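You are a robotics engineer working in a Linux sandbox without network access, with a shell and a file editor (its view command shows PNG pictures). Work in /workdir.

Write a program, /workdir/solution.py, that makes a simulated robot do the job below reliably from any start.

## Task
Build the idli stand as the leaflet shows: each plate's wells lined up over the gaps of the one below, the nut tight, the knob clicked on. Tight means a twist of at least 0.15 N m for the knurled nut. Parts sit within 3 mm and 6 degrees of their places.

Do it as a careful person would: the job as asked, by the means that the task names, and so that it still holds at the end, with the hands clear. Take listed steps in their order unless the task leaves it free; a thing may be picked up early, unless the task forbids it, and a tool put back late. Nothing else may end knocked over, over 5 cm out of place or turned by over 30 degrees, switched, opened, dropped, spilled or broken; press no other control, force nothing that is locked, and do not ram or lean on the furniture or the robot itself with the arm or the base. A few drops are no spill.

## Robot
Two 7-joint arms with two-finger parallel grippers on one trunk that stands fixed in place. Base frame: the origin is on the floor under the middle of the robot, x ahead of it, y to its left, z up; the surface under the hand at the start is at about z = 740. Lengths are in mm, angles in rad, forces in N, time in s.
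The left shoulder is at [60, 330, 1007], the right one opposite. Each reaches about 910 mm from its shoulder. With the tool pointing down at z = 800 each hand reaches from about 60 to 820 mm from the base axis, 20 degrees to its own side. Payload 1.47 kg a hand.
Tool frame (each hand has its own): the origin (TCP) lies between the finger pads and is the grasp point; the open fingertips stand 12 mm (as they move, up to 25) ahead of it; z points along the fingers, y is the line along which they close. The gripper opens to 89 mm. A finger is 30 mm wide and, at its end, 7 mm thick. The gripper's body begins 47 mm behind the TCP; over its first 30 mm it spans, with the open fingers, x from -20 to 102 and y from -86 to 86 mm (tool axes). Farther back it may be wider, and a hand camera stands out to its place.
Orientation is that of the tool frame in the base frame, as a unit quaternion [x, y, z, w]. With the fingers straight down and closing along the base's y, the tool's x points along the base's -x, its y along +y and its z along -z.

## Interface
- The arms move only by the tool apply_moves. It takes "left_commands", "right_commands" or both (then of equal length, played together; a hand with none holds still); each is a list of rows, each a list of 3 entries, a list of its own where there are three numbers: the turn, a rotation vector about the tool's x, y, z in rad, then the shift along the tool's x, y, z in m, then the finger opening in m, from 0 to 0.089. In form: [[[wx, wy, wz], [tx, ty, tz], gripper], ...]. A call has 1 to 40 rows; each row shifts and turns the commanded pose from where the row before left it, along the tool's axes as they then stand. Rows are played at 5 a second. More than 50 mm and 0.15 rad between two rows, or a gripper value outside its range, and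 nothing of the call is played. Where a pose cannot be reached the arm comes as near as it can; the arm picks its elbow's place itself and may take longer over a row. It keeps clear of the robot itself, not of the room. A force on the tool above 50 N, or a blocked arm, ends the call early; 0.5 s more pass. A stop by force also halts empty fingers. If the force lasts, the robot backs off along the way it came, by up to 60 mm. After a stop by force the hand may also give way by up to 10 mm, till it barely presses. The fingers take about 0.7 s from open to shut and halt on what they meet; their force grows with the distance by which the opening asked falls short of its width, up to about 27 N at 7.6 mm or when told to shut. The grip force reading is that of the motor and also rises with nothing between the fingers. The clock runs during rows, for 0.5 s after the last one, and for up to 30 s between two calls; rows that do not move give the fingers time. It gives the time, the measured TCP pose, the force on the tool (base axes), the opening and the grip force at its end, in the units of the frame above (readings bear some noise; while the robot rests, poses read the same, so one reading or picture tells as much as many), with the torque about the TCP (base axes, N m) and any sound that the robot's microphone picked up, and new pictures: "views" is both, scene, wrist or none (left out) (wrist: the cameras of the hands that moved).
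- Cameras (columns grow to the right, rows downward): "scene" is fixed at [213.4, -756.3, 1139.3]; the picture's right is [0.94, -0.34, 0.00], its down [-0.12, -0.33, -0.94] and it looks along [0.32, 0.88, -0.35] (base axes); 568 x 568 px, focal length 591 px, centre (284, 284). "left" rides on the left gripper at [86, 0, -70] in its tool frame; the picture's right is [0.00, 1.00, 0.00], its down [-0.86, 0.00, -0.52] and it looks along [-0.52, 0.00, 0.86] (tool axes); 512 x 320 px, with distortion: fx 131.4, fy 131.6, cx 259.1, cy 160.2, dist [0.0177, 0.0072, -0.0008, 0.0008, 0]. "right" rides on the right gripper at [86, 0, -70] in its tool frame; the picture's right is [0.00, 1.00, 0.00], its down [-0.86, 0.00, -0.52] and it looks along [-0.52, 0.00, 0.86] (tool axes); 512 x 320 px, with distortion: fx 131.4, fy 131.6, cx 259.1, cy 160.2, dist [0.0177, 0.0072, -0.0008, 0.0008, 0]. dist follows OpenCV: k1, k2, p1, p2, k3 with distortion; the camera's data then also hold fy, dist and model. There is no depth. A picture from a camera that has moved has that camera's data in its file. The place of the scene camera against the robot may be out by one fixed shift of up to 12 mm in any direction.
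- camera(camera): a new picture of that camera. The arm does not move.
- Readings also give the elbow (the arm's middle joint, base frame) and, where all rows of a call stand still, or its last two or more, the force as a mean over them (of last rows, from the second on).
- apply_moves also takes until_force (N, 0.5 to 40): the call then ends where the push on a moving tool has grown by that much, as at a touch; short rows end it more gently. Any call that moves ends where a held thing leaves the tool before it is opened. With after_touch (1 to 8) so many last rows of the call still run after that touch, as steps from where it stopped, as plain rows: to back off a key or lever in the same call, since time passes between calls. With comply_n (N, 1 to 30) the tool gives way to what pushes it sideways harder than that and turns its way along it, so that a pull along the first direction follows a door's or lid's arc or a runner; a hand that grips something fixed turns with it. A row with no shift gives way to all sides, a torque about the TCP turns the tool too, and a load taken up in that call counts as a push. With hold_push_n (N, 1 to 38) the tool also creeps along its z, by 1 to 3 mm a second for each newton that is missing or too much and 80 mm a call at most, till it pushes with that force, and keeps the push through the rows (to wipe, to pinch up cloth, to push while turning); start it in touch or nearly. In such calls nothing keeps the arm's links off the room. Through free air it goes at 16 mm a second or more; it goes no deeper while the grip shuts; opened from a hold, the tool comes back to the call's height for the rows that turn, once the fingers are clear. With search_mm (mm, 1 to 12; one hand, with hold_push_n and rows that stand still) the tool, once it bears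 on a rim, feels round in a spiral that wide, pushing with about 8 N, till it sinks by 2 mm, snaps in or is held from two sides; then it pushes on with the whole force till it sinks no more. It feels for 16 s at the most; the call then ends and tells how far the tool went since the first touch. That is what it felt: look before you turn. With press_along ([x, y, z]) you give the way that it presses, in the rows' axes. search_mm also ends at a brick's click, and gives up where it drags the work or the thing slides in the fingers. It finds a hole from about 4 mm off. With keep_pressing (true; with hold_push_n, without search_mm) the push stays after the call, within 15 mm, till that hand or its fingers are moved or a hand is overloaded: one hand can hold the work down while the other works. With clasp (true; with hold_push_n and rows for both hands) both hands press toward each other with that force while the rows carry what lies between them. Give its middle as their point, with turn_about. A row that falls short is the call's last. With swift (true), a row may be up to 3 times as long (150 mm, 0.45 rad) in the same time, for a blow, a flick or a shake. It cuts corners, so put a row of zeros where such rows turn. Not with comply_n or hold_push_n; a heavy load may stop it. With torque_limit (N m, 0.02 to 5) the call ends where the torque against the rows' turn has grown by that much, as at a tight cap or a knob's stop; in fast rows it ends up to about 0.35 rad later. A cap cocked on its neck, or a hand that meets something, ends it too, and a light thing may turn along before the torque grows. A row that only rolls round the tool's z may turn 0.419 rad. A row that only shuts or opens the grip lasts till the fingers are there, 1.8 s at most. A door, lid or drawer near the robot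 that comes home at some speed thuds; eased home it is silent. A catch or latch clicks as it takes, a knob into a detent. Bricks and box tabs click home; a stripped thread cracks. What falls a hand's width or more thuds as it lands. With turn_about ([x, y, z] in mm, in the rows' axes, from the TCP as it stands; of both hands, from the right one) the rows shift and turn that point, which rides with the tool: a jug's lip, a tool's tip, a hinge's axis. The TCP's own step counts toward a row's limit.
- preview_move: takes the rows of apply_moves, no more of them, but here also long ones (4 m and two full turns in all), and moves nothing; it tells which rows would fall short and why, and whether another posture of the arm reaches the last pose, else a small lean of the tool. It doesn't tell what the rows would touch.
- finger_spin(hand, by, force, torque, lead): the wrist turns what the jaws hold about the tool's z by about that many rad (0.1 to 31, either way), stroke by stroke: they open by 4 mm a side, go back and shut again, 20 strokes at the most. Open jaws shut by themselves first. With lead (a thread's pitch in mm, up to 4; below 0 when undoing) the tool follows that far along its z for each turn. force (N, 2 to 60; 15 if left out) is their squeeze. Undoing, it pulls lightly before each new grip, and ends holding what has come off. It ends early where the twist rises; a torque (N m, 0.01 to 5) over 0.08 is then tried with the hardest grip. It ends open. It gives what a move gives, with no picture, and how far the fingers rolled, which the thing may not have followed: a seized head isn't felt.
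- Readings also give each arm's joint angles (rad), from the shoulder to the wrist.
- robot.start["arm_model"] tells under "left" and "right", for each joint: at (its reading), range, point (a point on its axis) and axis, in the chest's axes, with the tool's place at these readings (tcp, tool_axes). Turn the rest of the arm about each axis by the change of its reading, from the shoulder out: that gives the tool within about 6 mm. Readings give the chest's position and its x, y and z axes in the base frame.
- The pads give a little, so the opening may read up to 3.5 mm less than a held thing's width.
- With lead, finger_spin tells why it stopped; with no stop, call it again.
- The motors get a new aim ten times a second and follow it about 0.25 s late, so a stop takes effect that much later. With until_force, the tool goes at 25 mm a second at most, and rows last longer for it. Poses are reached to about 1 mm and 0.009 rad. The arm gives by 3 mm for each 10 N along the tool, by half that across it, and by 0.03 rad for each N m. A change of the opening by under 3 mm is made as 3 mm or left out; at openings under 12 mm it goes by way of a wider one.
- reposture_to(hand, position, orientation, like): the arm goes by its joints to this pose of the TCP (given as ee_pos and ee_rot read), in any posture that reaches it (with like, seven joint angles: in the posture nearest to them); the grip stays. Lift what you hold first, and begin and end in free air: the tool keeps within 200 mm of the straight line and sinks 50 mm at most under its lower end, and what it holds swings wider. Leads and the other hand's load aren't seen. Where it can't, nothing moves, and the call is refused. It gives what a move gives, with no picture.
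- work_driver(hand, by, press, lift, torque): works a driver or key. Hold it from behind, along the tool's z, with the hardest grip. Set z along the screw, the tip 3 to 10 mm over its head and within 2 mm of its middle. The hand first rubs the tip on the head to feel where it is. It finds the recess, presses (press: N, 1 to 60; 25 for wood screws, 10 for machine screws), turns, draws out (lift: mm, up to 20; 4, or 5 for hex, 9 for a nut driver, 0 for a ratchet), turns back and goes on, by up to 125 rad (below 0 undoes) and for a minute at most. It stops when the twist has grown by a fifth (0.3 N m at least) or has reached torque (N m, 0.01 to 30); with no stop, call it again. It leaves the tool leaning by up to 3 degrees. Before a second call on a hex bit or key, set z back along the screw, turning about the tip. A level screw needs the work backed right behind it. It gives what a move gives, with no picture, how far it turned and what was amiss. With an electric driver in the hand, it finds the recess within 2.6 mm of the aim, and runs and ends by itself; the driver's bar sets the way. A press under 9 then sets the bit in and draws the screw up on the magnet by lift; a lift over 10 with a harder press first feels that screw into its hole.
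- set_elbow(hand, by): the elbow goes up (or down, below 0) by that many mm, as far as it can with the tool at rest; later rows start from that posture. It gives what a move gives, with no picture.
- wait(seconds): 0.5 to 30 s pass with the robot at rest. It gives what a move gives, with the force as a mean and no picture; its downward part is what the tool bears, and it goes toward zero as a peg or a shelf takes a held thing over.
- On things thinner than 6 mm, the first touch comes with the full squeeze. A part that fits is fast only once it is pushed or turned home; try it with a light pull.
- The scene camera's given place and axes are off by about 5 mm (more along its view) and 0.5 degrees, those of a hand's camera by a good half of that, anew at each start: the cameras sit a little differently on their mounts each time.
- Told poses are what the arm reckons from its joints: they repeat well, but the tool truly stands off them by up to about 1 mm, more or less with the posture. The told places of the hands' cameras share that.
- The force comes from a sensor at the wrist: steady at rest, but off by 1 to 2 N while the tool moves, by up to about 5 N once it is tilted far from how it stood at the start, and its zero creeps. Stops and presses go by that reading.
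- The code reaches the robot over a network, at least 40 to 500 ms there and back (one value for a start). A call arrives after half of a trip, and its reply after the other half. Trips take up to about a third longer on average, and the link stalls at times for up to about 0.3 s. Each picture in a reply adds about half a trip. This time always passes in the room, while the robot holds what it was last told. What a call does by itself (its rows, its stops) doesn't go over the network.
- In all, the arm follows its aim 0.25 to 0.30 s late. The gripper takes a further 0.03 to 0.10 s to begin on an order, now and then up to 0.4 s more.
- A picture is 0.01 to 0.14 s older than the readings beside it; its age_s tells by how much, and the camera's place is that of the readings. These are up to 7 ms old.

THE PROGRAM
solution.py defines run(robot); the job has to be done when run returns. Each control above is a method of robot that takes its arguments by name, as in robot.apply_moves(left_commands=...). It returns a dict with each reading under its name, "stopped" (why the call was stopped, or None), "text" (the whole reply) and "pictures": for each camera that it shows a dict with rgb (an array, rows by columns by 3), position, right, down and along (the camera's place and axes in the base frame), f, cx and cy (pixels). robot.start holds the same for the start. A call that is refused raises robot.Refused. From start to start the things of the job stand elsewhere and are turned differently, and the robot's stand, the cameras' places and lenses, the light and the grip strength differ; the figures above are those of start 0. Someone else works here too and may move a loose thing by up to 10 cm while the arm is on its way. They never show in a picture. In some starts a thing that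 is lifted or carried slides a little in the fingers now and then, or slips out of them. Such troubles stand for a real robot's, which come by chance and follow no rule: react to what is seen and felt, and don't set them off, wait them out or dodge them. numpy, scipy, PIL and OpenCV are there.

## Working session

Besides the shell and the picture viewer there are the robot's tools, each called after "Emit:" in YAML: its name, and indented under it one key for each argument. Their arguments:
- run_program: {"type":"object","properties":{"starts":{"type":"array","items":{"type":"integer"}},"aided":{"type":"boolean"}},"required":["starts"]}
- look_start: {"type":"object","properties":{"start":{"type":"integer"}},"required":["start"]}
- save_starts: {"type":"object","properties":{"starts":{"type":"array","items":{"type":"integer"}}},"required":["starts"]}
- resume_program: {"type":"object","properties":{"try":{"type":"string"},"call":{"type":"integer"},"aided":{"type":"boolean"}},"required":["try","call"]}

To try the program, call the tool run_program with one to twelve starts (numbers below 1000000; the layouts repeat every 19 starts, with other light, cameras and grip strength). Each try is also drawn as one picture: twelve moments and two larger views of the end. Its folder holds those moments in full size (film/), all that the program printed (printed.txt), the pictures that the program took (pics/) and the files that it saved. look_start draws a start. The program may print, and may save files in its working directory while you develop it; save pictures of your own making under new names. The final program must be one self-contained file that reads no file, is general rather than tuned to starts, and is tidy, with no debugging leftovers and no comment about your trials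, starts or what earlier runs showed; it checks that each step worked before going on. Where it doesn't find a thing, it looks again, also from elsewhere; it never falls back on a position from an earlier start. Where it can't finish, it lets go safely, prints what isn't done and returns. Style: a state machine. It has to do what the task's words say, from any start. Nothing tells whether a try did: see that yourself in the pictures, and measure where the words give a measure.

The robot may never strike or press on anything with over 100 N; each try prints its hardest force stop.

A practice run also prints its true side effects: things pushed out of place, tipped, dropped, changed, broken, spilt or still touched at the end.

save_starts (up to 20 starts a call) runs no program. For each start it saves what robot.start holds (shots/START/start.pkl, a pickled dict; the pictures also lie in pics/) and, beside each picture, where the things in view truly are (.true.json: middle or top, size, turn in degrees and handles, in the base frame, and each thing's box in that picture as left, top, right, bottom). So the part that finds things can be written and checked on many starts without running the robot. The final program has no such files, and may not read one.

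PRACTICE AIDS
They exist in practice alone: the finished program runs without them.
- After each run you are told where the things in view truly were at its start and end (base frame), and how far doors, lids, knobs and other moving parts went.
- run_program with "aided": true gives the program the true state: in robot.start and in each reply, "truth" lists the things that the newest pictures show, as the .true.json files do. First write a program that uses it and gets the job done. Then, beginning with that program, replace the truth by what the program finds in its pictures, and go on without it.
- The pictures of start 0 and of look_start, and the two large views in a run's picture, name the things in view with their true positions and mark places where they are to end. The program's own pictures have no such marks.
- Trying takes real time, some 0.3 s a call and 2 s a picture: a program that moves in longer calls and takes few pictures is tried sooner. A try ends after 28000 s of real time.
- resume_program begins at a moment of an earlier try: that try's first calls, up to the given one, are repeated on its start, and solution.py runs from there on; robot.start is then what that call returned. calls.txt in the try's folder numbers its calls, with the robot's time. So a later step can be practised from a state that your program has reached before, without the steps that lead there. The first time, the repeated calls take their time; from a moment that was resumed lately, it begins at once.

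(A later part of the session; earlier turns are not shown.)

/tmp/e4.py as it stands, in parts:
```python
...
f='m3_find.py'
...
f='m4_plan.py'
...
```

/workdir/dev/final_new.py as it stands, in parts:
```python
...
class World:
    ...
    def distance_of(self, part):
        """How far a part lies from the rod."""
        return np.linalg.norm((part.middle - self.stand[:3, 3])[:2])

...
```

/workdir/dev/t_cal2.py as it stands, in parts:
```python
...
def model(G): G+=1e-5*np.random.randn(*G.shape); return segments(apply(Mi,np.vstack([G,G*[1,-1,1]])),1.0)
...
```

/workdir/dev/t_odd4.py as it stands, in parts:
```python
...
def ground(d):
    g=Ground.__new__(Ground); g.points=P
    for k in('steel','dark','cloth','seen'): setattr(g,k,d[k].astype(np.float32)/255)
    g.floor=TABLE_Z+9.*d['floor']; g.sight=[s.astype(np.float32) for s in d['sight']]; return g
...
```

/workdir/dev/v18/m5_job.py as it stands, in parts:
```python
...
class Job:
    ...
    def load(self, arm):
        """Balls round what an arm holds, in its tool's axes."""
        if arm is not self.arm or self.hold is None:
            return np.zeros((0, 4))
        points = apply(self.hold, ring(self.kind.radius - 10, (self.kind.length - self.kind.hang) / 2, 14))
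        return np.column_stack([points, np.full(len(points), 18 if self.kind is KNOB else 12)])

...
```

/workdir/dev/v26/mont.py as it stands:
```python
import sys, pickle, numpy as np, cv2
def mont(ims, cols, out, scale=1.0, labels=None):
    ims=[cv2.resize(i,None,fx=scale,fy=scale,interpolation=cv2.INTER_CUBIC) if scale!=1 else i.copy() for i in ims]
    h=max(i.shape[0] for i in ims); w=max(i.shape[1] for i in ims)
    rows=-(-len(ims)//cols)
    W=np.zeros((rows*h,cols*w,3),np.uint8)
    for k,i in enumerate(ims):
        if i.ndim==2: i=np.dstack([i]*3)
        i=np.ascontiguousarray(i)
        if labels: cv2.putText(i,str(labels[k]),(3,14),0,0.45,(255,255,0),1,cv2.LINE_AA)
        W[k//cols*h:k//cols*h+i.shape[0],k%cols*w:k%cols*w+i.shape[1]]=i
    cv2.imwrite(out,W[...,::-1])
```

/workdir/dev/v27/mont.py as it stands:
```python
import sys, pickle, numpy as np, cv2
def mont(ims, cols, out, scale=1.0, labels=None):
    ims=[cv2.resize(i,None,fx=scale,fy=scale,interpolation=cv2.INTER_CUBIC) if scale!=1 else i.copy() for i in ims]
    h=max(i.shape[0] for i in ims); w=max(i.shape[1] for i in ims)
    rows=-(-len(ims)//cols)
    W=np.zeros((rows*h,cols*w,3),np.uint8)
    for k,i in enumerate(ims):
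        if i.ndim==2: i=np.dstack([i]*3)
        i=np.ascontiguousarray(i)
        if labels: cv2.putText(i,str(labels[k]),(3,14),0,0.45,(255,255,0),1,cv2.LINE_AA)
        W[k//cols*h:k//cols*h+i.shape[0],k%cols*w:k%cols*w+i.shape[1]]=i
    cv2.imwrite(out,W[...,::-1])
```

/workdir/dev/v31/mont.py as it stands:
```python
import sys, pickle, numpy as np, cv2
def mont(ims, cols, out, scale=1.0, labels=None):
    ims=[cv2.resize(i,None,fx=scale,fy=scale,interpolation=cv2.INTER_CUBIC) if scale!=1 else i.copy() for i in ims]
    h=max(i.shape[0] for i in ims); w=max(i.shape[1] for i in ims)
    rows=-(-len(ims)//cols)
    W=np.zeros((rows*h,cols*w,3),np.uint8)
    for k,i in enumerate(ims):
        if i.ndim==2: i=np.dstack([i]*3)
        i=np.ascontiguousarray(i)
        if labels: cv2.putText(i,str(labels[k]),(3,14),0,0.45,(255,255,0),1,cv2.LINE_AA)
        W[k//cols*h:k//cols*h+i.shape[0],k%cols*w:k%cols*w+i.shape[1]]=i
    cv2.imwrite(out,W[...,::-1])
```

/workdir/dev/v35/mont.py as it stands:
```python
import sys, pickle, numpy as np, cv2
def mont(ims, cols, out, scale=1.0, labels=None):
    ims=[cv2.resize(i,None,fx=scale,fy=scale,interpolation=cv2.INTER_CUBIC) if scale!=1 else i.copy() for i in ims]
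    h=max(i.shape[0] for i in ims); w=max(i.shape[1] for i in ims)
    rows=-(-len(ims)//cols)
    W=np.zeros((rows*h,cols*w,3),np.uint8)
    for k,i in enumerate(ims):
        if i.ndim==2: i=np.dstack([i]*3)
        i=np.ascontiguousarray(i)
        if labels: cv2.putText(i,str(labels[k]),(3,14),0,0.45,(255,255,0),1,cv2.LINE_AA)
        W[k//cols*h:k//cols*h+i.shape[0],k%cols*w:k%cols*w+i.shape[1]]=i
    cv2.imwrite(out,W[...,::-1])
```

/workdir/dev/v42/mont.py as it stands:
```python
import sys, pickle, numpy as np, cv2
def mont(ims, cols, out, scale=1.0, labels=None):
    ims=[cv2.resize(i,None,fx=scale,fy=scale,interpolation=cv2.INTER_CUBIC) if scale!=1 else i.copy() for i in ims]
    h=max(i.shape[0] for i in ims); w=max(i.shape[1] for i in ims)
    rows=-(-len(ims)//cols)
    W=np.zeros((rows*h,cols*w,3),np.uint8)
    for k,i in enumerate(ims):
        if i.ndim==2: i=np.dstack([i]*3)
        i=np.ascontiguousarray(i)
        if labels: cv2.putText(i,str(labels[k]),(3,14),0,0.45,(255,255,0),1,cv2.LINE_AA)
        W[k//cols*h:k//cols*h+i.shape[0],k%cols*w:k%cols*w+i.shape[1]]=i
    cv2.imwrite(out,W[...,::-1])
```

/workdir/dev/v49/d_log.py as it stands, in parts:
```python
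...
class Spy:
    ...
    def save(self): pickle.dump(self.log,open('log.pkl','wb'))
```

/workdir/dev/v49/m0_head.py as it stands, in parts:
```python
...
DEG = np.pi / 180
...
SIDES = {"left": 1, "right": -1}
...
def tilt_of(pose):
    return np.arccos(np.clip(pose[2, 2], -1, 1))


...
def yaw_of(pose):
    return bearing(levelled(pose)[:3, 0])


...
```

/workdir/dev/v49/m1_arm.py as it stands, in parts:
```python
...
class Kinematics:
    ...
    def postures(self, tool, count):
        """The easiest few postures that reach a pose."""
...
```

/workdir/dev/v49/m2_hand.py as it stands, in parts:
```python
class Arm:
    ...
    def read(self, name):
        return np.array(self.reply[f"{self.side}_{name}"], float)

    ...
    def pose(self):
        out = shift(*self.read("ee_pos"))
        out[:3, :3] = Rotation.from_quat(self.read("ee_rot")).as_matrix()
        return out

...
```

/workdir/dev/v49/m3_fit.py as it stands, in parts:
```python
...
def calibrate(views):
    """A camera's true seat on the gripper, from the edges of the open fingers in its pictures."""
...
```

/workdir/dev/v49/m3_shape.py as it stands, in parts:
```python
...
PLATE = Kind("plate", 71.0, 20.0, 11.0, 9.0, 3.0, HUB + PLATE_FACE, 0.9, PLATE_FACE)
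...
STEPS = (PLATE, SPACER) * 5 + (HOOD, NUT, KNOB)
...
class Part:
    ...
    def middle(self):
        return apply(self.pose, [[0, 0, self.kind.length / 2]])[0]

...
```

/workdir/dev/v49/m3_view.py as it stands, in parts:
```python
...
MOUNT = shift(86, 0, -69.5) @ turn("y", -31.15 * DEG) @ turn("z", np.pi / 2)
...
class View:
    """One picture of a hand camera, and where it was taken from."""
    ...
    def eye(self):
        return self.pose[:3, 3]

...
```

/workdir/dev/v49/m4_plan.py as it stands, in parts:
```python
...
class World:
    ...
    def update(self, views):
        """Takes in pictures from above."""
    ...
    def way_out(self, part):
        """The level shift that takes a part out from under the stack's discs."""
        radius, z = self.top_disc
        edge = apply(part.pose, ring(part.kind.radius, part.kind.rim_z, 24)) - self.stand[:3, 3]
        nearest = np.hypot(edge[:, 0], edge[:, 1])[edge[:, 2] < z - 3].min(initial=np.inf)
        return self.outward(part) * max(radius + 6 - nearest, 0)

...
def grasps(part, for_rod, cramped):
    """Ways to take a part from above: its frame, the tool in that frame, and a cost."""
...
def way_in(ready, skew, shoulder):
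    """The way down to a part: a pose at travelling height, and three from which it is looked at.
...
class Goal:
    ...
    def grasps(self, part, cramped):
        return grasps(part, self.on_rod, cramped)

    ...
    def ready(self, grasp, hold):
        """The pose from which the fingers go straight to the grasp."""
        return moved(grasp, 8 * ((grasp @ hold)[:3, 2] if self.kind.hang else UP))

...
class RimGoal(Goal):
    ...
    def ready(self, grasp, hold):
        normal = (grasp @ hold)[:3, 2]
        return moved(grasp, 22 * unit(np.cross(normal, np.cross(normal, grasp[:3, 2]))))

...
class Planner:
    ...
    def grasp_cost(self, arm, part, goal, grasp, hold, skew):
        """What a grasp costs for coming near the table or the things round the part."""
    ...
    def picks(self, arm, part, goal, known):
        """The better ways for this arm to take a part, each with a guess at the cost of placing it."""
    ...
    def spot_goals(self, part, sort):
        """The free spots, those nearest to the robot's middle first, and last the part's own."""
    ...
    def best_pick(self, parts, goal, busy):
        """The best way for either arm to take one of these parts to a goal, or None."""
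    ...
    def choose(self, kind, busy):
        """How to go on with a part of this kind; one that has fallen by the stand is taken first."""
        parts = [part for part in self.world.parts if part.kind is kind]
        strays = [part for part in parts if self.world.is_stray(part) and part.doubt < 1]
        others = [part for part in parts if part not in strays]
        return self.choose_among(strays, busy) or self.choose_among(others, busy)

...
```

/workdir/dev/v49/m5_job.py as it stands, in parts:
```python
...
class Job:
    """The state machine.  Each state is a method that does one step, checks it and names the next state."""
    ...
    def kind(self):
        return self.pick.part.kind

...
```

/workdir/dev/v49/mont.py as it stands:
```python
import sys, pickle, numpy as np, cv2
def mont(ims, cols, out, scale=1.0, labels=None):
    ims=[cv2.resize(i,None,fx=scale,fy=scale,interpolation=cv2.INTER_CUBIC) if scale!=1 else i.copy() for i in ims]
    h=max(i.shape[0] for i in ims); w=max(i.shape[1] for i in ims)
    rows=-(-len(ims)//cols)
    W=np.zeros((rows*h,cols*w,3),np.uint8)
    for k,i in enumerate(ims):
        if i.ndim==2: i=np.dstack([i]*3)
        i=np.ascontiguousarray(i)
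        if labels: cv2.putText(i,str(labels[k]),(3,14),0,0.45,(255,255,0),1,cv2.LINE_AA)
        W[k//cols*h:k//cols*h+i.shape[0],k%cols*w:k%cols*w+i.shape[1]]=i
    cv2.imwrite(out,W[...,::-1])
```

View /workdir/dev/o_240.png

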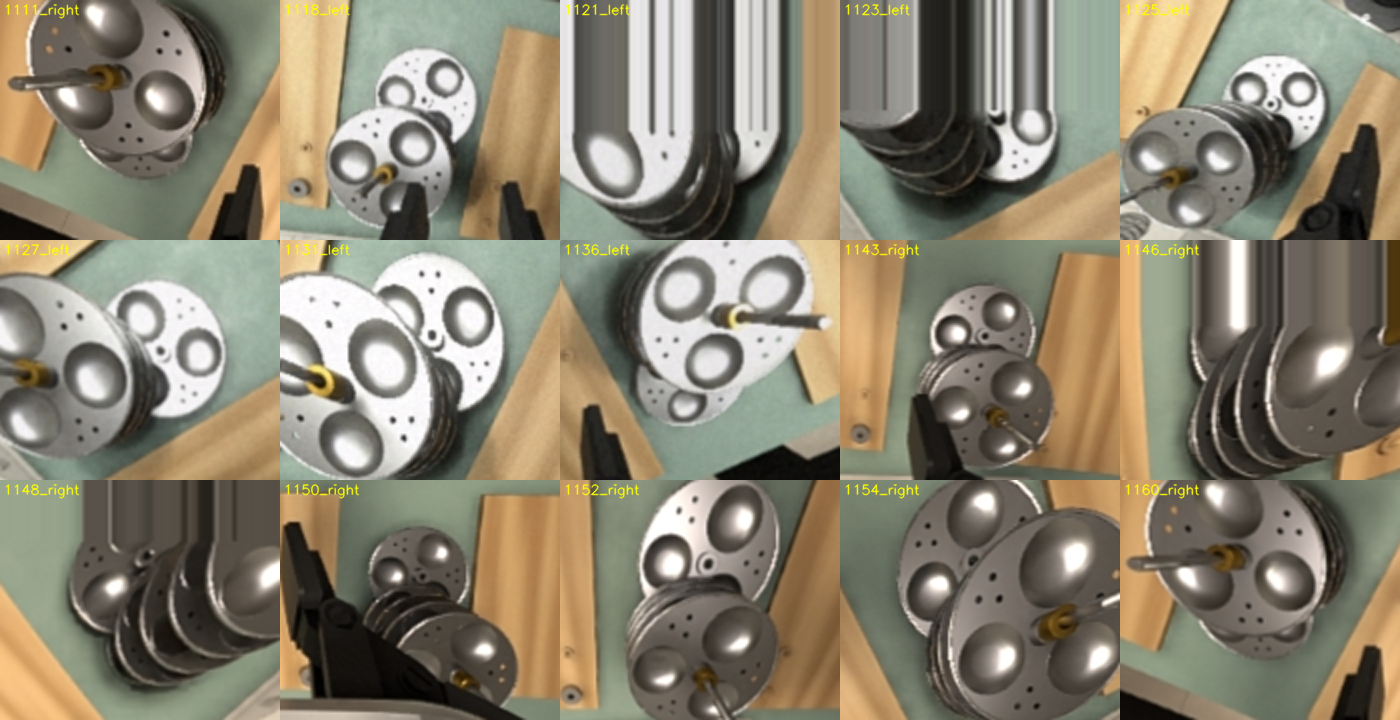

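```bash
cd /workdir/dev; export OMP_NUM_THREADS=1; cat > t_240.py <<'E'
from t_lib import *
import json,types
def world240(last=15):
    d='/workdir/runs/050_start240/pics/'
    fs=sorted((f for f in os.listdir(d) if f.endswith('png')),key=lambda f:int(f.split('_')[0]))
    def view(f,op):
        j=json.load(open(d+f[:-3]+'json')); j['rgb']=cv2.imread(d+f)[...,::-1]
        cam=np.eye(4); cam[:3,:3]=Rotation.from_matrix(np.transpose([j[a] for a in('right','down','along')])).as_matrix(); cam[:3,3]=j['position']
        return View(j,cam@np.linalg.inv(MOUNT),MOUNT,op)
    start=pickle.load(open(glob.glob('/workdir/shots/*/start.pkl')[0],'rb'))
    job=Job(types.SimpleNamespace(start=start)); w=job.world
    w.update([view(f,89) for f in fs[:8] if 'scene' not in f])
    print('first',w.stand[:2,3],w.front_x,[(p.kind.name[0],*p.middle.round()[:2].astype(int).tolist()) for p in w.parts])
    w.spots=[np.append(p.middle[:2],p.lowest) for p in w.parts if p.kind is PLATE and tilt_of(p.pose)<2.5*DEG]
    w.stack=list(STEPS[:8]); w.update([view(f,34) for f in fs[-14:]])
    return job
if __name__=='__main__':
    job=world240(); w=job.world; print(w.stand[:2,3],w.spots)
    for p in w.parts: print(p.kind.name,p.middle,'tilt %.0f'%(tilt_of(p.pose)/DEG),'yaw %.0f'%(yaw_of(p.pose)/DEG),p.pose[:3,2],'doubt %.2f'%p.doubt,'low %.1f'%p.lowest)
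    w.ground.__dict__={k:v for k,v in w.ground.__dict__.items() if k=='floor'}
    pl=job.planner; part=min((p for p in w.parts if p.kind is PLATE),key=w.distance_of)
    print('way out',w.way_out(part))
    for sort in (Goal,RimGoal):
        goals=pl.spot_goals(part,sort); goal=goals[0]; print(sort.__name__,[g.position for g in goals])
        rows=[]
        for frame,tool,style in goal.grasps(part,True):
            grasp,hold=frame@tool,np.linalg.inv(tool)
            for arm in job.arms:
                c,skew=min((pl.grasp_cost(arm,part,goal,grasp,hold,s),s) for s in (0,40,-40))
                if c<4:
                    P=pl.postures(arm,way_in(goal.ready(grasp,hold),skew,arm.model.shoulder)+[grasp])
                    rows.append((c+style,arm.side,grasp[:3,2].round(2),grasp[:3,1].round(1),skew,min([p[0] for p in P],default=None)))
        for r in sorted(rows,key=lambda r:r[0])[:12]: print('  ',*r)
        for g in goals: 
            t0=time.time(); p=pl.best_pick([part],g,job.arm); print(' best',g.position,p and (p.arm.side,p.cost),'picks',[len(pl.picks(a,part,g,{})) for a in job.arms],'%.0fs'%(time.time()-t0))
E
timeout 280 python3 t_240.py
```

```text
first [516.12 107.69] 347.01249454571365 [('h', 541, -156), ('p', 395, 456), ('p', 389, -242), ('p', 389, -70), ('p', 551, 370), ('p', 347, 196), ('s', 530, -280), ('s', 597, 245), ('s', 530, -30), ('s', 555, 230), ('s', 577, 515), ('n', 593, -32), ('k', 591, -279), ('n', 955, -399)]
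[519.09 117.01] [array([394.62, 456.2 , 743.19]), array([ 388.61, -241.77,  751.14]), array([388.54, -70.44, 750.09])]
hood [ 541.69 -155.21  764.43] tilt 0 yaw -0 [-0.  0.  1.] doubt 0.00 low 750.1
plate [440.94 124.1  770.09] tilt 9 yaw 27 [-0.05 -0.14  0.99] doubt 0.02 low 749.8
spacer [577.41 514.74 755.5 ] tilt 0 yaw 0 [0. 0. 1.] doubt 0.00 low 749.2
nut [595.05 -30.03 755.  ] tilt 0 yaw 0 [0. 0. 1.] doubt 0.00 low 749.3
knob [ 592.17 -279.52  764.5 ] tilt 0 yaw 0 [0. 0. 1.] doubt 0.00 low 749.0
nut [973.58 691.26 746.  ] tilt 0 yaw 0 [0. 0. 1.] doubt 0.36 low 740.3
way out [-68.74   6.23   0.  ]
Goal [array([388.54, -70.44, 750.09]), array([ 388.61, -241.77,  751.14]), array([394.62, 456.2 , 743.19]), array([371.69, 130.38, 740.  ])]
   0.2 left [ 0.3   0.12 -0.95] [0.1 1.  0.1] -40 0.004726442094475718
   0.2 right [ 0.3   0.12 -0.95] [0.1 1.  0.1] -40 0.0012624476703132334
   0.2 left [ 0.48  0.1  -0.87] [0.1 1.  0.1] -40 0.09316027094493289
   0.2 right [ 0.48  0.1  -0.87] [0.1 1.  0.1] -40 0.000734833988143263
   0.49030308706309345 left [ 0.46 -0.01 -0.89] [0.3 0.9 0.1] -40 0.21150242050943774
   0.49030308706309345 right [ 0.46 -0.01 -0.89] [0.3 0.9 0.1] -40 0.0003623430375023088
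   0.8311577510596146 left [ 0.29  0.06 -0.96] [0.3 0.9 0.1] -40 0.06081222936823113
   0.8311577510596146 right [ 0.29  0.06 -0.96] [0.3 0.9 0.1] -40 0.00018940417532985445
   1.571459576249053 left [ 0.47  0.22 -0.86] [-0.2  1.   0.1] -40 0.00851022698658386
   1.571459576249053 right [ 0.47  0.22 -0.86] [-0.2  1.   0.1] -40 0.1764882233077794
   1.8123728273327473 left [ 0.05  0.14 -0.99] [0.1 1.  0.1] -40 0.033729649628088346
   1.8123728273327473 right [ 0.05  0.14 -0.99] [0.1 1.  0.1] -40 0.03231507586603319
 best [388.54 -70.44 750.09] ('left', np.float64(0.43188668967389865)) picks [12, 9] 2s
 best [ 388.61 -241.77  751.14] ('left', np.float64(0.48282668279937757)) picks [11, 9] 2s
 best [394.62 456.2  743.19] ('left', np.float64(0.6335584188681846)) picks [6, 0] 2s
 best [371.69 130.38 740.  ] ('right', np.float64(0.2100912154625731)) picks [12, 9] 2s
RimGoal [array([388.54, -70.44, 750.09]), array([ 388.61, -241.77,  751.14]), array([394.62, 456.2 , 743.19]), array([371.69, 130.38, 740.  ])]
   0.1 left [-0.02 -0.73 -0.69] [-0.1 -0.7  0.7] -40 0.0037652409223653815
   0.1 right [-0.02 -0.73 -0.69] [-0.1 -0.7  0.7] -40 None
   0.1 left [-0.02 -0.73 -0.69] [ 0.1  0.7 -0.7] 0 0.010768779879184127
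   0.1 right [-0.02 -0.73 -0.69] [ 0.1  0.7 -0.7] 0 None
   0.1 left [ 0.2  -0.71 -0.67] [ 0.1 -0.7  0.7] -40 0.008656543442533101
   0.1 right [ 0.2  -0.71 -0.67] [ 0.1 -0.7  0.7] -40 None
   0.1 left [ 0.2  -0.71 -0.67] [-0.1  0.7 -0.7] 0 0.04273524709089742
   0.1 right [ 0.2  -0.71 -0.67] [-0.1  0.7 -0.7] 0 None
   0.25 left [-0.02 -0.73 -0.69] [-0.1 -0.7  0.7] -40 0.001942855246664328
   0.25 right [-0.02 -0.73 -0.69] [-0.1 -0.7  0.7] -40 None
   0.25 left [-0.02 -0.73 -0.69] [ 0.1  0.7 -0.7] 0 0.014734403778540411
   0.25 right [-0.02 -0.73 -0.69] [ 0.1  0.7 -0.7] 0 None
 best [388.54 -70.44 750.09] ('left', np.float64(0.8302659461822066)) picks [40, 38] 2s
 best [ 388.61 -241.77  751.14] ('left', np.float64(0.5272064908944051)) picks [36, 37] 2s
 best [394.62 456.2  743.19] ('left', np.float64(0.6332188099481465)) picks [43, 37] 2s
 best [371.69 130.38 740.  ] ('left', np.float64(0.7984223105601835)) picks [37, 35] 2s
```

```bash
cd /workdir/dev; export OMP_NUM_THREADS=1; python3 - <<'E'
s=open('t_240.py').read()
s=s.replace("return View(j,cam@np.linalg.inv(MOUNT),MOUNT,op)","return View(j,cam@np.linalg.inv(MOUNT),M.get(f.split('_')[1][:-4],MOUNT),op)")
s=s.replace("    start=pickle","    M={}; M.update({c:calibrate([view(f,89) for f in fs[:9] if c in f]) for c in SIDES})\n    start=pickle")
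s=s.replace("fs[:8]","fs[:9]").replace("w.update([view(f,34) for f in fs[-14:]])","w.update([view(f,34) for f in fs[-14:]]); job.view=view; job.fs=fs")
open('t_240.py','w').write(s)
E
timeout 280 python3 t_240.py
```

```text
first [516. 113.] 346.9875838943475 [('h', 547, -157), ('p', 393, 461), ('p', 394, -69), ('p', 394, -242), ('p', 547, 374), ('p', 347, 202), ('s', 537, -282), ('s', 595, 250), ('s', 537, -30), ('s', 552, 235), ('s', 577, 520), ('n', 598, -30), ('k', 595, -280), ('n', 958, -399), ('n', 856, -147), ('n', 895, -388)]
[515.95 113.51] [array([ 393.6 , -242.17,  746.09])]
hood [ 547.29 -156.    763.09] tilt 1 yaw 0 [-0.01  0.    1.  ] doubt 0.00 low 748.2
plate [435.3  125.45 752.59] tilt 3 yaw 30 [-0.03 -0.04  1.  ] doubt 0.00 low 736.3
spacer [577.41 517.24 755.5 ] tilt 0 yaw 0 [0. 0. 1.] doubt 0.00 low 749.2
nut [595.05 -30.03 755.  ] tilt 0 yaw 0 [0. 0. 1.] doubt 0.00 low 749.3
knob [ 594.68 -279.62  764.5 ] tilt 0 yaw 0 [0. 0. 1.] doubt 0.00 low 749.0
way out [-62.94   9.31   0.  ]
Goal [array([ 393.6 , -242.17,  746.09]), array([369.54, 135.18, 740.  ])]
   0.2 left [ 0.28 -0.03 -0.96] [0.3 1.  0. ] -40 0.6353142618523724
   0.2 right [ 0.28 -0.03 -0.96] [0.3 1.  0. ] -40 0.3387503040766798
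   0.2 left [ 0.29  0.04 -0.96] [-0.  1.  0.] -40 0.6037824722208771
   0.2 right [ 0.29  0.04 -0.96] [-0.  1.  0.] -40 0.363878476422686
   0.6312883354501895 left [ 0.45 -0.08 -0.89] [0.3 1.  0. ] -40 0.5681947526974974
   0.6312883354501895 right [ 0.45 -0.08 -0.89] [0.3 1.  0. ] -40 0.00036469773256420985
   0.6912165417514016 left [ 0.46  0.03 -0.89] [-0.  1.  0.] -40 0.21987120973134497
   0.6912165417514016 right [ 0.46  0.03 -0.89] [-0.  1.  0.] -40 0.0021454565365896607
   0.7936408612569248 left [ 0.41 -0.19 -0.9 ] [0.5 0.9 0. ] -40 0.6687772586567775
   0.7936408612569248 right [ 0.41 -0.19 -0.9 ] [0.5 0.9 0. ] -40 0.000771976113675863
   0.7967670385178967 left [ 0.25 -0.09 -0.96] [0.5 0.9 0. ] -40 0.6337934641826232
   0.7967670385178967 right [ 0.25 -0.09 -0.96] [0.5 0.9 0. ] -40 0.3093001457483667
 best [ 393.6  -242.17  746.09] ('right', np.float64(0.7166970291407071)) picks [4, 12] 2s
 best [369.54 135.18 740.  ] ('right', np.float64(0.5455287046941169)) picks [9, 17] 2s
RimGoal [array([ 393.6 , -242.17,  746.09]), array([369.54, 135.18, 740.  ])]
 best [ 393.6  -242.17  746.09] None picks [0, 0] 1s
 best [369.54 135.18 740.  ] None picks [0, 0] 1s
```

```bash
cd /workdir/dev; export OMP_NUM_THREADS=1; cat > t_240b.py <<'E'
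from t_240 import *
job=world240(); w=job.world; fs=job.fs; pl=job.planner
d='/workdir/runs/050_start240/pics/'
pos={f:json.load(open(d+f[:-3]+'json'))['position'] for f in fs}
groups=[];cur=[]
for f in fs:
    if pos[f][2]>1060 and 'scene' not in f and not (cur and 'right' in cur[-1] and 'left' in f): cur.append(f)
    else:
        if len(cur)>6: groups.append(cur)
        cur=[f] if pos[f][2]>1060 else []
groups.append(cur)
print([(g[0][:-4],len(g)) for g in groups])
k=int(sys.argv[1])
w.spots=[np.array([393,461,749.]),np.array([393,-69,749.]),np.array([393,-241,749.]),np.array([547,375,749.])]
for g in groups[-12:][k::2][:3]:
    w.update([job.view(f,34) for f in g])
    print(g[0],w.stand[:2,3],[(p.kind.name,p.middle.round(),round(tilt_of(p.pose)/DEG),round(p.doubt,2)) for p in w.parts if p.kind.hang])
    p=pl.choose(PLATE,job.arm); print('   ',p and (p.arm.side,type(p.goal).__name__,p.goal.position,p.cost),flush=True)
E
timeout 200 python3 t_240b.py 0 > o0.txt & timeout 200 python3 t_240b.py 1 > o1.txt; wait; cat o0.txt; tail -n +3 o1.txt
```

```text
first [516. 113.] 346.9875838943475 [('h', 547, -157), ('p', 393, 461), ('p', 394, -69), ('p', 394, -242), ('p', 547, 374), ('p', 347, 202), ('s', 537, -282), ('s', 595, 250), ('s', 537, -30), ('s', 552, 235), ('s', 577, 520), ('n', 598, -30), ('k', 595, -280), ('n', 958, -399), ('n', 856, -147), ('n', 895, -388)]
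[('055_left', 14), ('140_left', 15), ('209_left', 12), ('270_left', 14), ('595_left', 12), ('673_left', 14), ('725_left', 15), ('778_left', 12), ('822_left', 14), ('874_left', 15), ('927_left', 12), ('971_left', 14), ('1021_left', 15), ('1074_left', 12), ('1118_left', 14)]
595_left.png [515.66 113.88] [('hood', array([ 547., -156.,  763.]), 1, 0.0), ('plate', array([435., 125., 755.]), 5, 0.0)]
    ('left', 'Goal', array([393., -69., 749.]), np.float64(0.36650059659353273))
725_left.png [516.15 113.57] [('hood', array([ 547., -156.,  763.]), 1, 0.0), ('plate', array([435., 126., 753.]), 3, 0.0)]
    ('right', 'Goal', array([393., -69., 749.]), np.float64(0.4444907550159507))
822_left.png [515.96 113.56] [('hood', array([ 547., -156.,  763.]), 1, 0.0), ('plate', array([435., 125., 754.]), 6, 0.0)]
    ('left', 'Goal', array([393., -69., 749.]), np.float64(0.38526919299290807))
Traceback (most recent call last):
  File "/workdir/dev/t_240b.py", line 17, in <module>
    print(g[0],w.stand[:2,3],[(p.kind.name,p.middle.round(),round(tilt_of(p.pose)/DEG),round(p.doubt,2)) for p in w.parts if p.kind.hang])
               ~~~~~~~^^^^^^
TypeError: 'NoneType' object is not subscriptable
```

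```bash
cd /workdir/dev; python3 - <<'E'
import sys; sys.path.insert(0,'.')
import cv2, json, os, numpy as np
from mont import mont
d='/workdir/runs/050_start240/pics/'
fs=sorted((f for f in os.listdir(d) if f.endswith('png')),key=lambda f:int(f.split('_')[0]))
ims=[];lab=[]
for f in fs:
    n=int(f.split('_')[0]); j=json.load(open(d+f[:-3]+'json')); P=np.array(j['position'])
    if 30<n<420 and P[2]<1060:
        print(f[:-4],P.round().astype(int),end='; ')
        if n>180 and np.linalg.norm(P[:2]-[400,126])<130 and P[2]<900 and len(ims)<12: ims.append(cv2.imread(d+f)[...,::-1][:,96:416]); lab.append(f[:-4])
mont(ims,4,'o_240.png',1,lab)
E
```

```text
031_right [322  19 848]; 034_right [312  69 992]; 036_right [424 181 992]; 112_right [277 296 878]; 113_right [230 230 877]; 115_right [256 263 830]; 121_right [255 266 855]; 123_right [273 238 994]; 124_right [419 178 994]; 202_left [532 180 889]; 203_left [526 260 889]; 254_right [333  37 874]; 255_right [280 -24 874]; 256_right [308   8 823]; 261_right [308   8 848]; 321_right [ 422 -158  872]; 322_right [ 491 -116  871]; 323_right [ 458 -134  824]; 328_right [ 458 -134  848]; 330_right [462 -98 992]; 331_right [574  14 992]; 344_right [573  15 930]; 351_right [573  14 927]; 357_right [572  15 922]; 362_right [573  15 921]; 369_right [573  15 803]; 371_right [590 -16 851]; 375_right [ 559 -150  865]; 376_right [ 628 -110  864]; 377_right [ 594 -129  818]; 383_right [ 593 -130  842]; 385_right [573 -83 991]; 386_right [573  14 991]; 402_right [590 -18 860]; 408_right [ 444 -131  872]; 409_right [ 364 -124  872]; 410_right [ 405 -127  824]; 416_right [ 405 -128  849]; 418_right [299  50 994]; 419_right [411 162 994]; 
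```

View /workdir/dev/o_240.png

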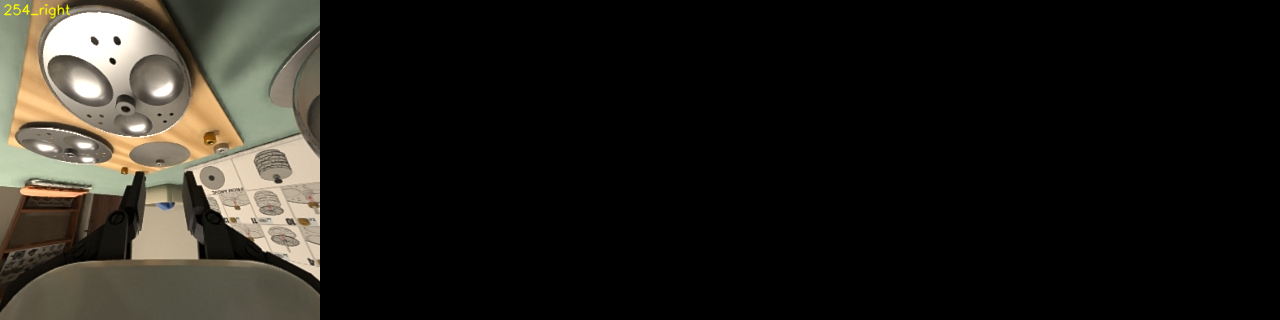

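```bash
cd /workdir/dev; cmp ../solution.py final_new.py && echo unchanged; export OMP_NUM_THREADS=1; cat > t_240c.py <<'E'
from t_240 import *
job=world240(); w=job.world; fs=job.fs; pl=job.planner
d='/workdir/runs/050_start240/pics/'
pos={f:json.load(open(d+f[:-3]+'json'))['position'] for f in fs}
num=lambda f:int(f.split('_')[0])
def group(a,b): return [f for f in fs if a<=num(f)<b and pos[f][2]>1060 and 'scene' not in f]
def show(tag):
    print(tag,None if w.stand is None else w.stand[:2,3],[(p.kind.name[0],*p.middle.round().astype(int).tolist(),round(tilt_of(p.pose)/DEG),round(p.doubt,2)) for p in w.parts if p.kind.hang or w.stand is not None and w.distance_of(p)<170])
    if w.stand is not None:
        p=pl.choose(PLATE,job.arm); print('    ->',p and (p.arm.side,p.part.middle.round(),type(p.goal).__name__,p.goal.position,round(p.cost,2)),flush=True)
if sys.argv[1]=='0':
    print([(f[:-4],np.round(pos[f]).astype(int).tolist()) for f in fs if num(f)>560 and pos[f][2]<1060])
    w.stack=[]; w.parts=[]
    for a,b in ((55,110),(140,200),(209,252),(270,320)):
        w.update([job.view(f,89 if a<60 and 'left' in f else 34) for f in group(a,b)]); show(a)
else:
    part=min((p for p in w.parts if p.kind is PLATE),key=w.distance_of)
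    w.spots=[np.array([393,461,749.]),np.array([393,-69,749.]),np.array([393,-241,749.]),np.array([547,375,749.])]
    for blocked,doubt in (([],1.5),([0.0],0.3),([0.0],1.8),([0.0,0.0],1.8)):
        part.blocked,part.doubt=blocked,doubt; show((blocked,doubt))
E
timeout 200 python3 t_240c.py 0 > o0.txt 2>&1 & timeout 200 python3 t_240c.py 1 > o1.txt 2>&1; wait; tail -n +2 o0.txt; echo; tail -n +2 o1.txt
```

```text
unchanged
[('561_left', [573, 212, 874]), ('563_left', [592, 244, 922]), ('567_left', [634, 364, 866]), ('568_left', [554, 364, 866]), ('569_left', [595, 364, 817]), ('574_left', [595, 364, 842]), ('576_left', [568, 356, 991]), ('577_left', [515, 229, 991]), ('588_left', [515, 265, 931]), ('637_right', [319, 194, 869]), ('638_right', [298, 117, 869]), ('639_right', [309, 157, 820]), ('645_right', [319, 196, 871]), ('646_right', [298, 119, 871]), ('647_right', [309, 158, 821]), ('654_right', [319, 196, 871]), ('655_right', [298, 119, 871]), ('656_right', [309, 158, 821]), ('662_right', [319, 197, 871]), ('663_right', [298, 119, 871]), ('664_right', [309, 158, 821])]
55 [515.62 114.16] [('h', 547, -156, 763, 1, 0.0), ('p', 346, 202, 756, 9, 0.0), ('p', 394, -242, 762, 0, 0.0), ('p', 547, 375, 760, 3, 0.0), ('p', 393, 461, 760, 1, 0.0), ('s', 537, -30, 756, 0, 0.0), ('s', 595, 250, 756, 0, 0.0), ('s', 552, 232, 756, 0, 0.0), ('n', 595, -30, 755, 0, 0.0), ('n', 497, 175, 746, 0, np.float32(0.82))]
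    -> ('left', array([346., 202., 756.]), 'Goal', array([515.62, 114.16, 766.  ]), np.float64(0.87))
140 [515.62 113.97] [('h', 547, -156, 763, 1, 0.0), ('p', 547, 375, 759, 3, 0.0), ('p', 394, -242, 761, 0, 0.0), ('p', 393, 461, 761, 1, 0.0), ('p', 393, -69, 760, 2, 0.0), ('s', 535, -30, 756, 0, 0.0), ('s', 595, 250, 756, 0, 0.0), ('s', 552, 232, 756, 0, 0.0), ('n', 595, -30, 755, 0, 0.0)]
    -> ('left', array([393., -69., 760.]), 'Goal', array([515.62, 113.97, 766.  ]), np.float64(0.87))
209 [515.65 113.77] [('h', 547, -156, 763, 1, 0.0), ('p', 393, 461, 760, 1, 0.0), ('p', 629, 100, 809, 61, np.float64(0.44)), ('p', 547, 375, 758, 1, 0.0), ('p', 394, -68, 762, 1, 0.0), ('p', 394, -242, 762, 0, 0.0), ('s', 595, 250, 756, 0, 0.0), ('s', 535, -30, 756, 0, 0.0), ('s', 552, 232, 756, 0, 0.0), ('n', 595, -30, 755, 0, 0.0)]
    -> ('left', array([394., -68., 762.]), 'Goal', array([515.65, 113.77, 766.  ]), np.float64(0.87))
270 [515.67 113.85] [('h', 547, -156, 763, 1, 0.0), ('p', 393, 461, 760, 1, 0.0), ('p', 547, 375, 758, 0, 0.0), ('p', 449, 182, 808, 60, np.float64(0.77)), ('p', 393, -242, 762, 0, 0.0), ('p', 400, -37, 761, 3, 0.0), ('s', 535, -30, 756, 0, 0.0), ('s', 595, 250, 756, 0, 0.0), ('s', 552, 232, 756, 0, 0.0), ('n', 595, -30, 755, 0, 0.0)]
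    -> ('left', array([449., 182., 808.]), 'Goal', array([515.67, 113.85, 766.  ]), np.float64(0.97))

([], 1.5) [515.95 113.51] [('h', 547, -156, 763, 1, 0.0), ('p', 435, 125, 753, 3, 1.5), ('n', 595, -30, 755, 0, 0.0)]
    -> ('right', array([435., 125., 753.]), 'Goal', array([393., -69., 749.]), np.float64(0.61))
([0.0], 0.3) [515.95 113.51] [('h', 547, -156, 763, 1, 0.0), ('p', 435, 125, 753, 3, 0.3), ('n', 595, -30, 755, 0, 0.0)]
    -> ('right', array([435., 125., 753.]), 'Goal', array([393., -69., 749.]), np.float64(1.31))
([0.0], 1.8) [515.95 113.51] [('h', 547, -156, 763, 1, 0.0), ('p', 435, 125, 753, 3, 1.8), ('n', 595, -30, 755, 0, 0.0)]
    -> ('right', array([435., 125., 753.]), 'Goal', array([393., -69., 749.]), np.float64(1.31))
([0.0, 0.0], 1.8) [515.95 113.51] [('h', 547, -156, 763, 1, 0.0), ('p', 435, 125, 753, 3, 1.8), ('n', 595, -30, 755, 0, 0.0)]
    -> ('right', array([435., 125., 753.]), 'Goal', array([393., -69., 749.]), np.float64(2.01))
```

```bash
cd /workdir; cmp solution.py dev/final_new.py && echo same; wc -l solution.py; python3 -m py_compile solution.py && echo compiles; ls runs | tail -30; ls runs/050_start232 runs/050_start232/pics | tail -30; tail -15 runs/050_start232/printed.txt
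```

```text
same
2337 solution.py
compiles
043_start220
044_start214
045_start214
046_start214
047_start214
048_start214
049_start221
049_start222
049_start223
049_start224
049_start225
049_start226
049_start227
049_start228
049_start229
049_start230
049_start231
049_start233
050_start232
050_start234
050_start235
050_start236
050_start237
050_start238
050_start239
050_start240
050_start241
050_start242
050_start243
050_start244
461_right.json
461_right.png
462_right.json
462_right.png
468_right.json
468_right.png
470_right.json
470_right.png
471_right.json
471_right.png
492_right.json
492_right.png
503_left.json
503_left.png
504_left.json
504_left.png
552_right.json
552_right.png
553_right.json
553_right.png
554_right.json
554_right.png
559_right.json
559_right.png
561_right.json
561_right.png
562_right.json
562_right.png
573_right.json
573_right.png
The idli stand is built.
```

```bash
cd /workdir; ls runs/050_start232 runs/050_start232/film; cat runs/050_start232/printed.txt; cat runs/050_start240/printed.txt
```

```text
runs/050_start232:
calls.txt
film
film.png
pics
printed.txt
solution.py

runs/050_start232/film:
00_0s.png
01_54s.png
02_88s.png
03_155s.png
04_217s.png
05_338s.png
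06_478s.png
07_696s.png
08_816s.png
09_1006s.png
10_1213s.png
11_1457s.png
The idli stand is built.
carry: the plate has left the fingers
regrip: the plate is not on the rod
carry: the stand is not where it was seen
approach: the plate is not where it was seen
carry: the plate has left the fingers
choose: no plate is in sight and in reach
choose: no plate is in sight and in reach
choose: no plate is in sight and in reach
choose: no plate is in sight and in reach
choose: no plate is in sight and in reach
choose: no plate is in sight and in reach
choose: no plate is in sight and in reach
choose: no plate is in sight and in reach
choose: no plate is in sight and in reach
choose: no plate is in sight and in reach
choose: no plate is in sight and in reach
choose: no plate is in sight and in reach
Not done: plate (step 9), spacer (step 10), hood (step 11), nut (step 12), knob (step 13)
```

View /workdir/runs/050_start232/pics/573_right.png

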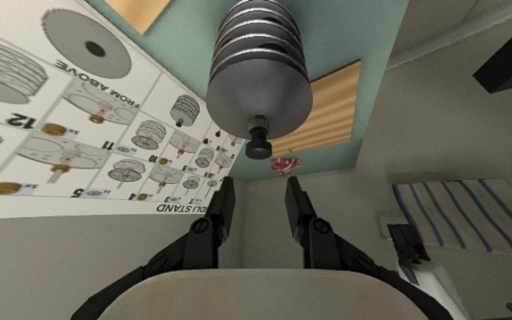

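```bash
cd /workdir; python3 - <<'E'
from PIL import Image
import glob
ims=[]
for s in (232,235,236,238):
    f=sorted(glob.glob(f'runs/050_start{s}/pics/*.png'))[-1]
    print(f)
    im=Image.open(f).convert('RGB').crop((199,70,319,190)).rotate(180).resize((360,360),Image.LANCZOS)
    ims.append(im)
o=Image.new('RGB',(360*len(ims),360))
for i,im in enumerate(ims): o.paste(im,(360*i,0))
o.save('dev/knob_cmp_050.png')
E
grep -nE "open\(|pickle|imread|imwrite|np\.load|np\.save|truth|TODO|debug|start [0-9]+|trial" solution.py; grep -nE "^import|^from" solution.py; cmp solution.py runs/050_start244/solution.py && echo "identical to the program of the last run"
```

```text
runs/050_start232/pics/573_right.png
runs/050_start235/pics/479_right.png
runs/050_start236/pics/546_right.png
runs/050_start238/pics/707_right.png
9:from copy import copy
10:from dataclasses import dataclass, field, replace
11:from enum import Enum, auto
12:from functools import partial
13:from itertools import combinations, product
15:import cv2
16:import numpy as np
17:from scipy import ndimage
18:from scipy.spatial.transform import Rotation
identical to the program of the last run
```

View /workdir/dev/knob_cmp_050.png

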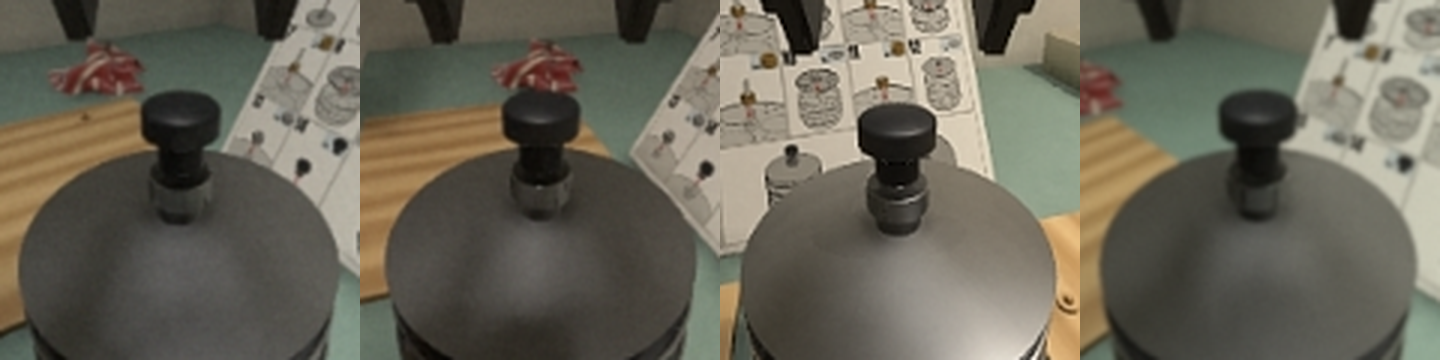

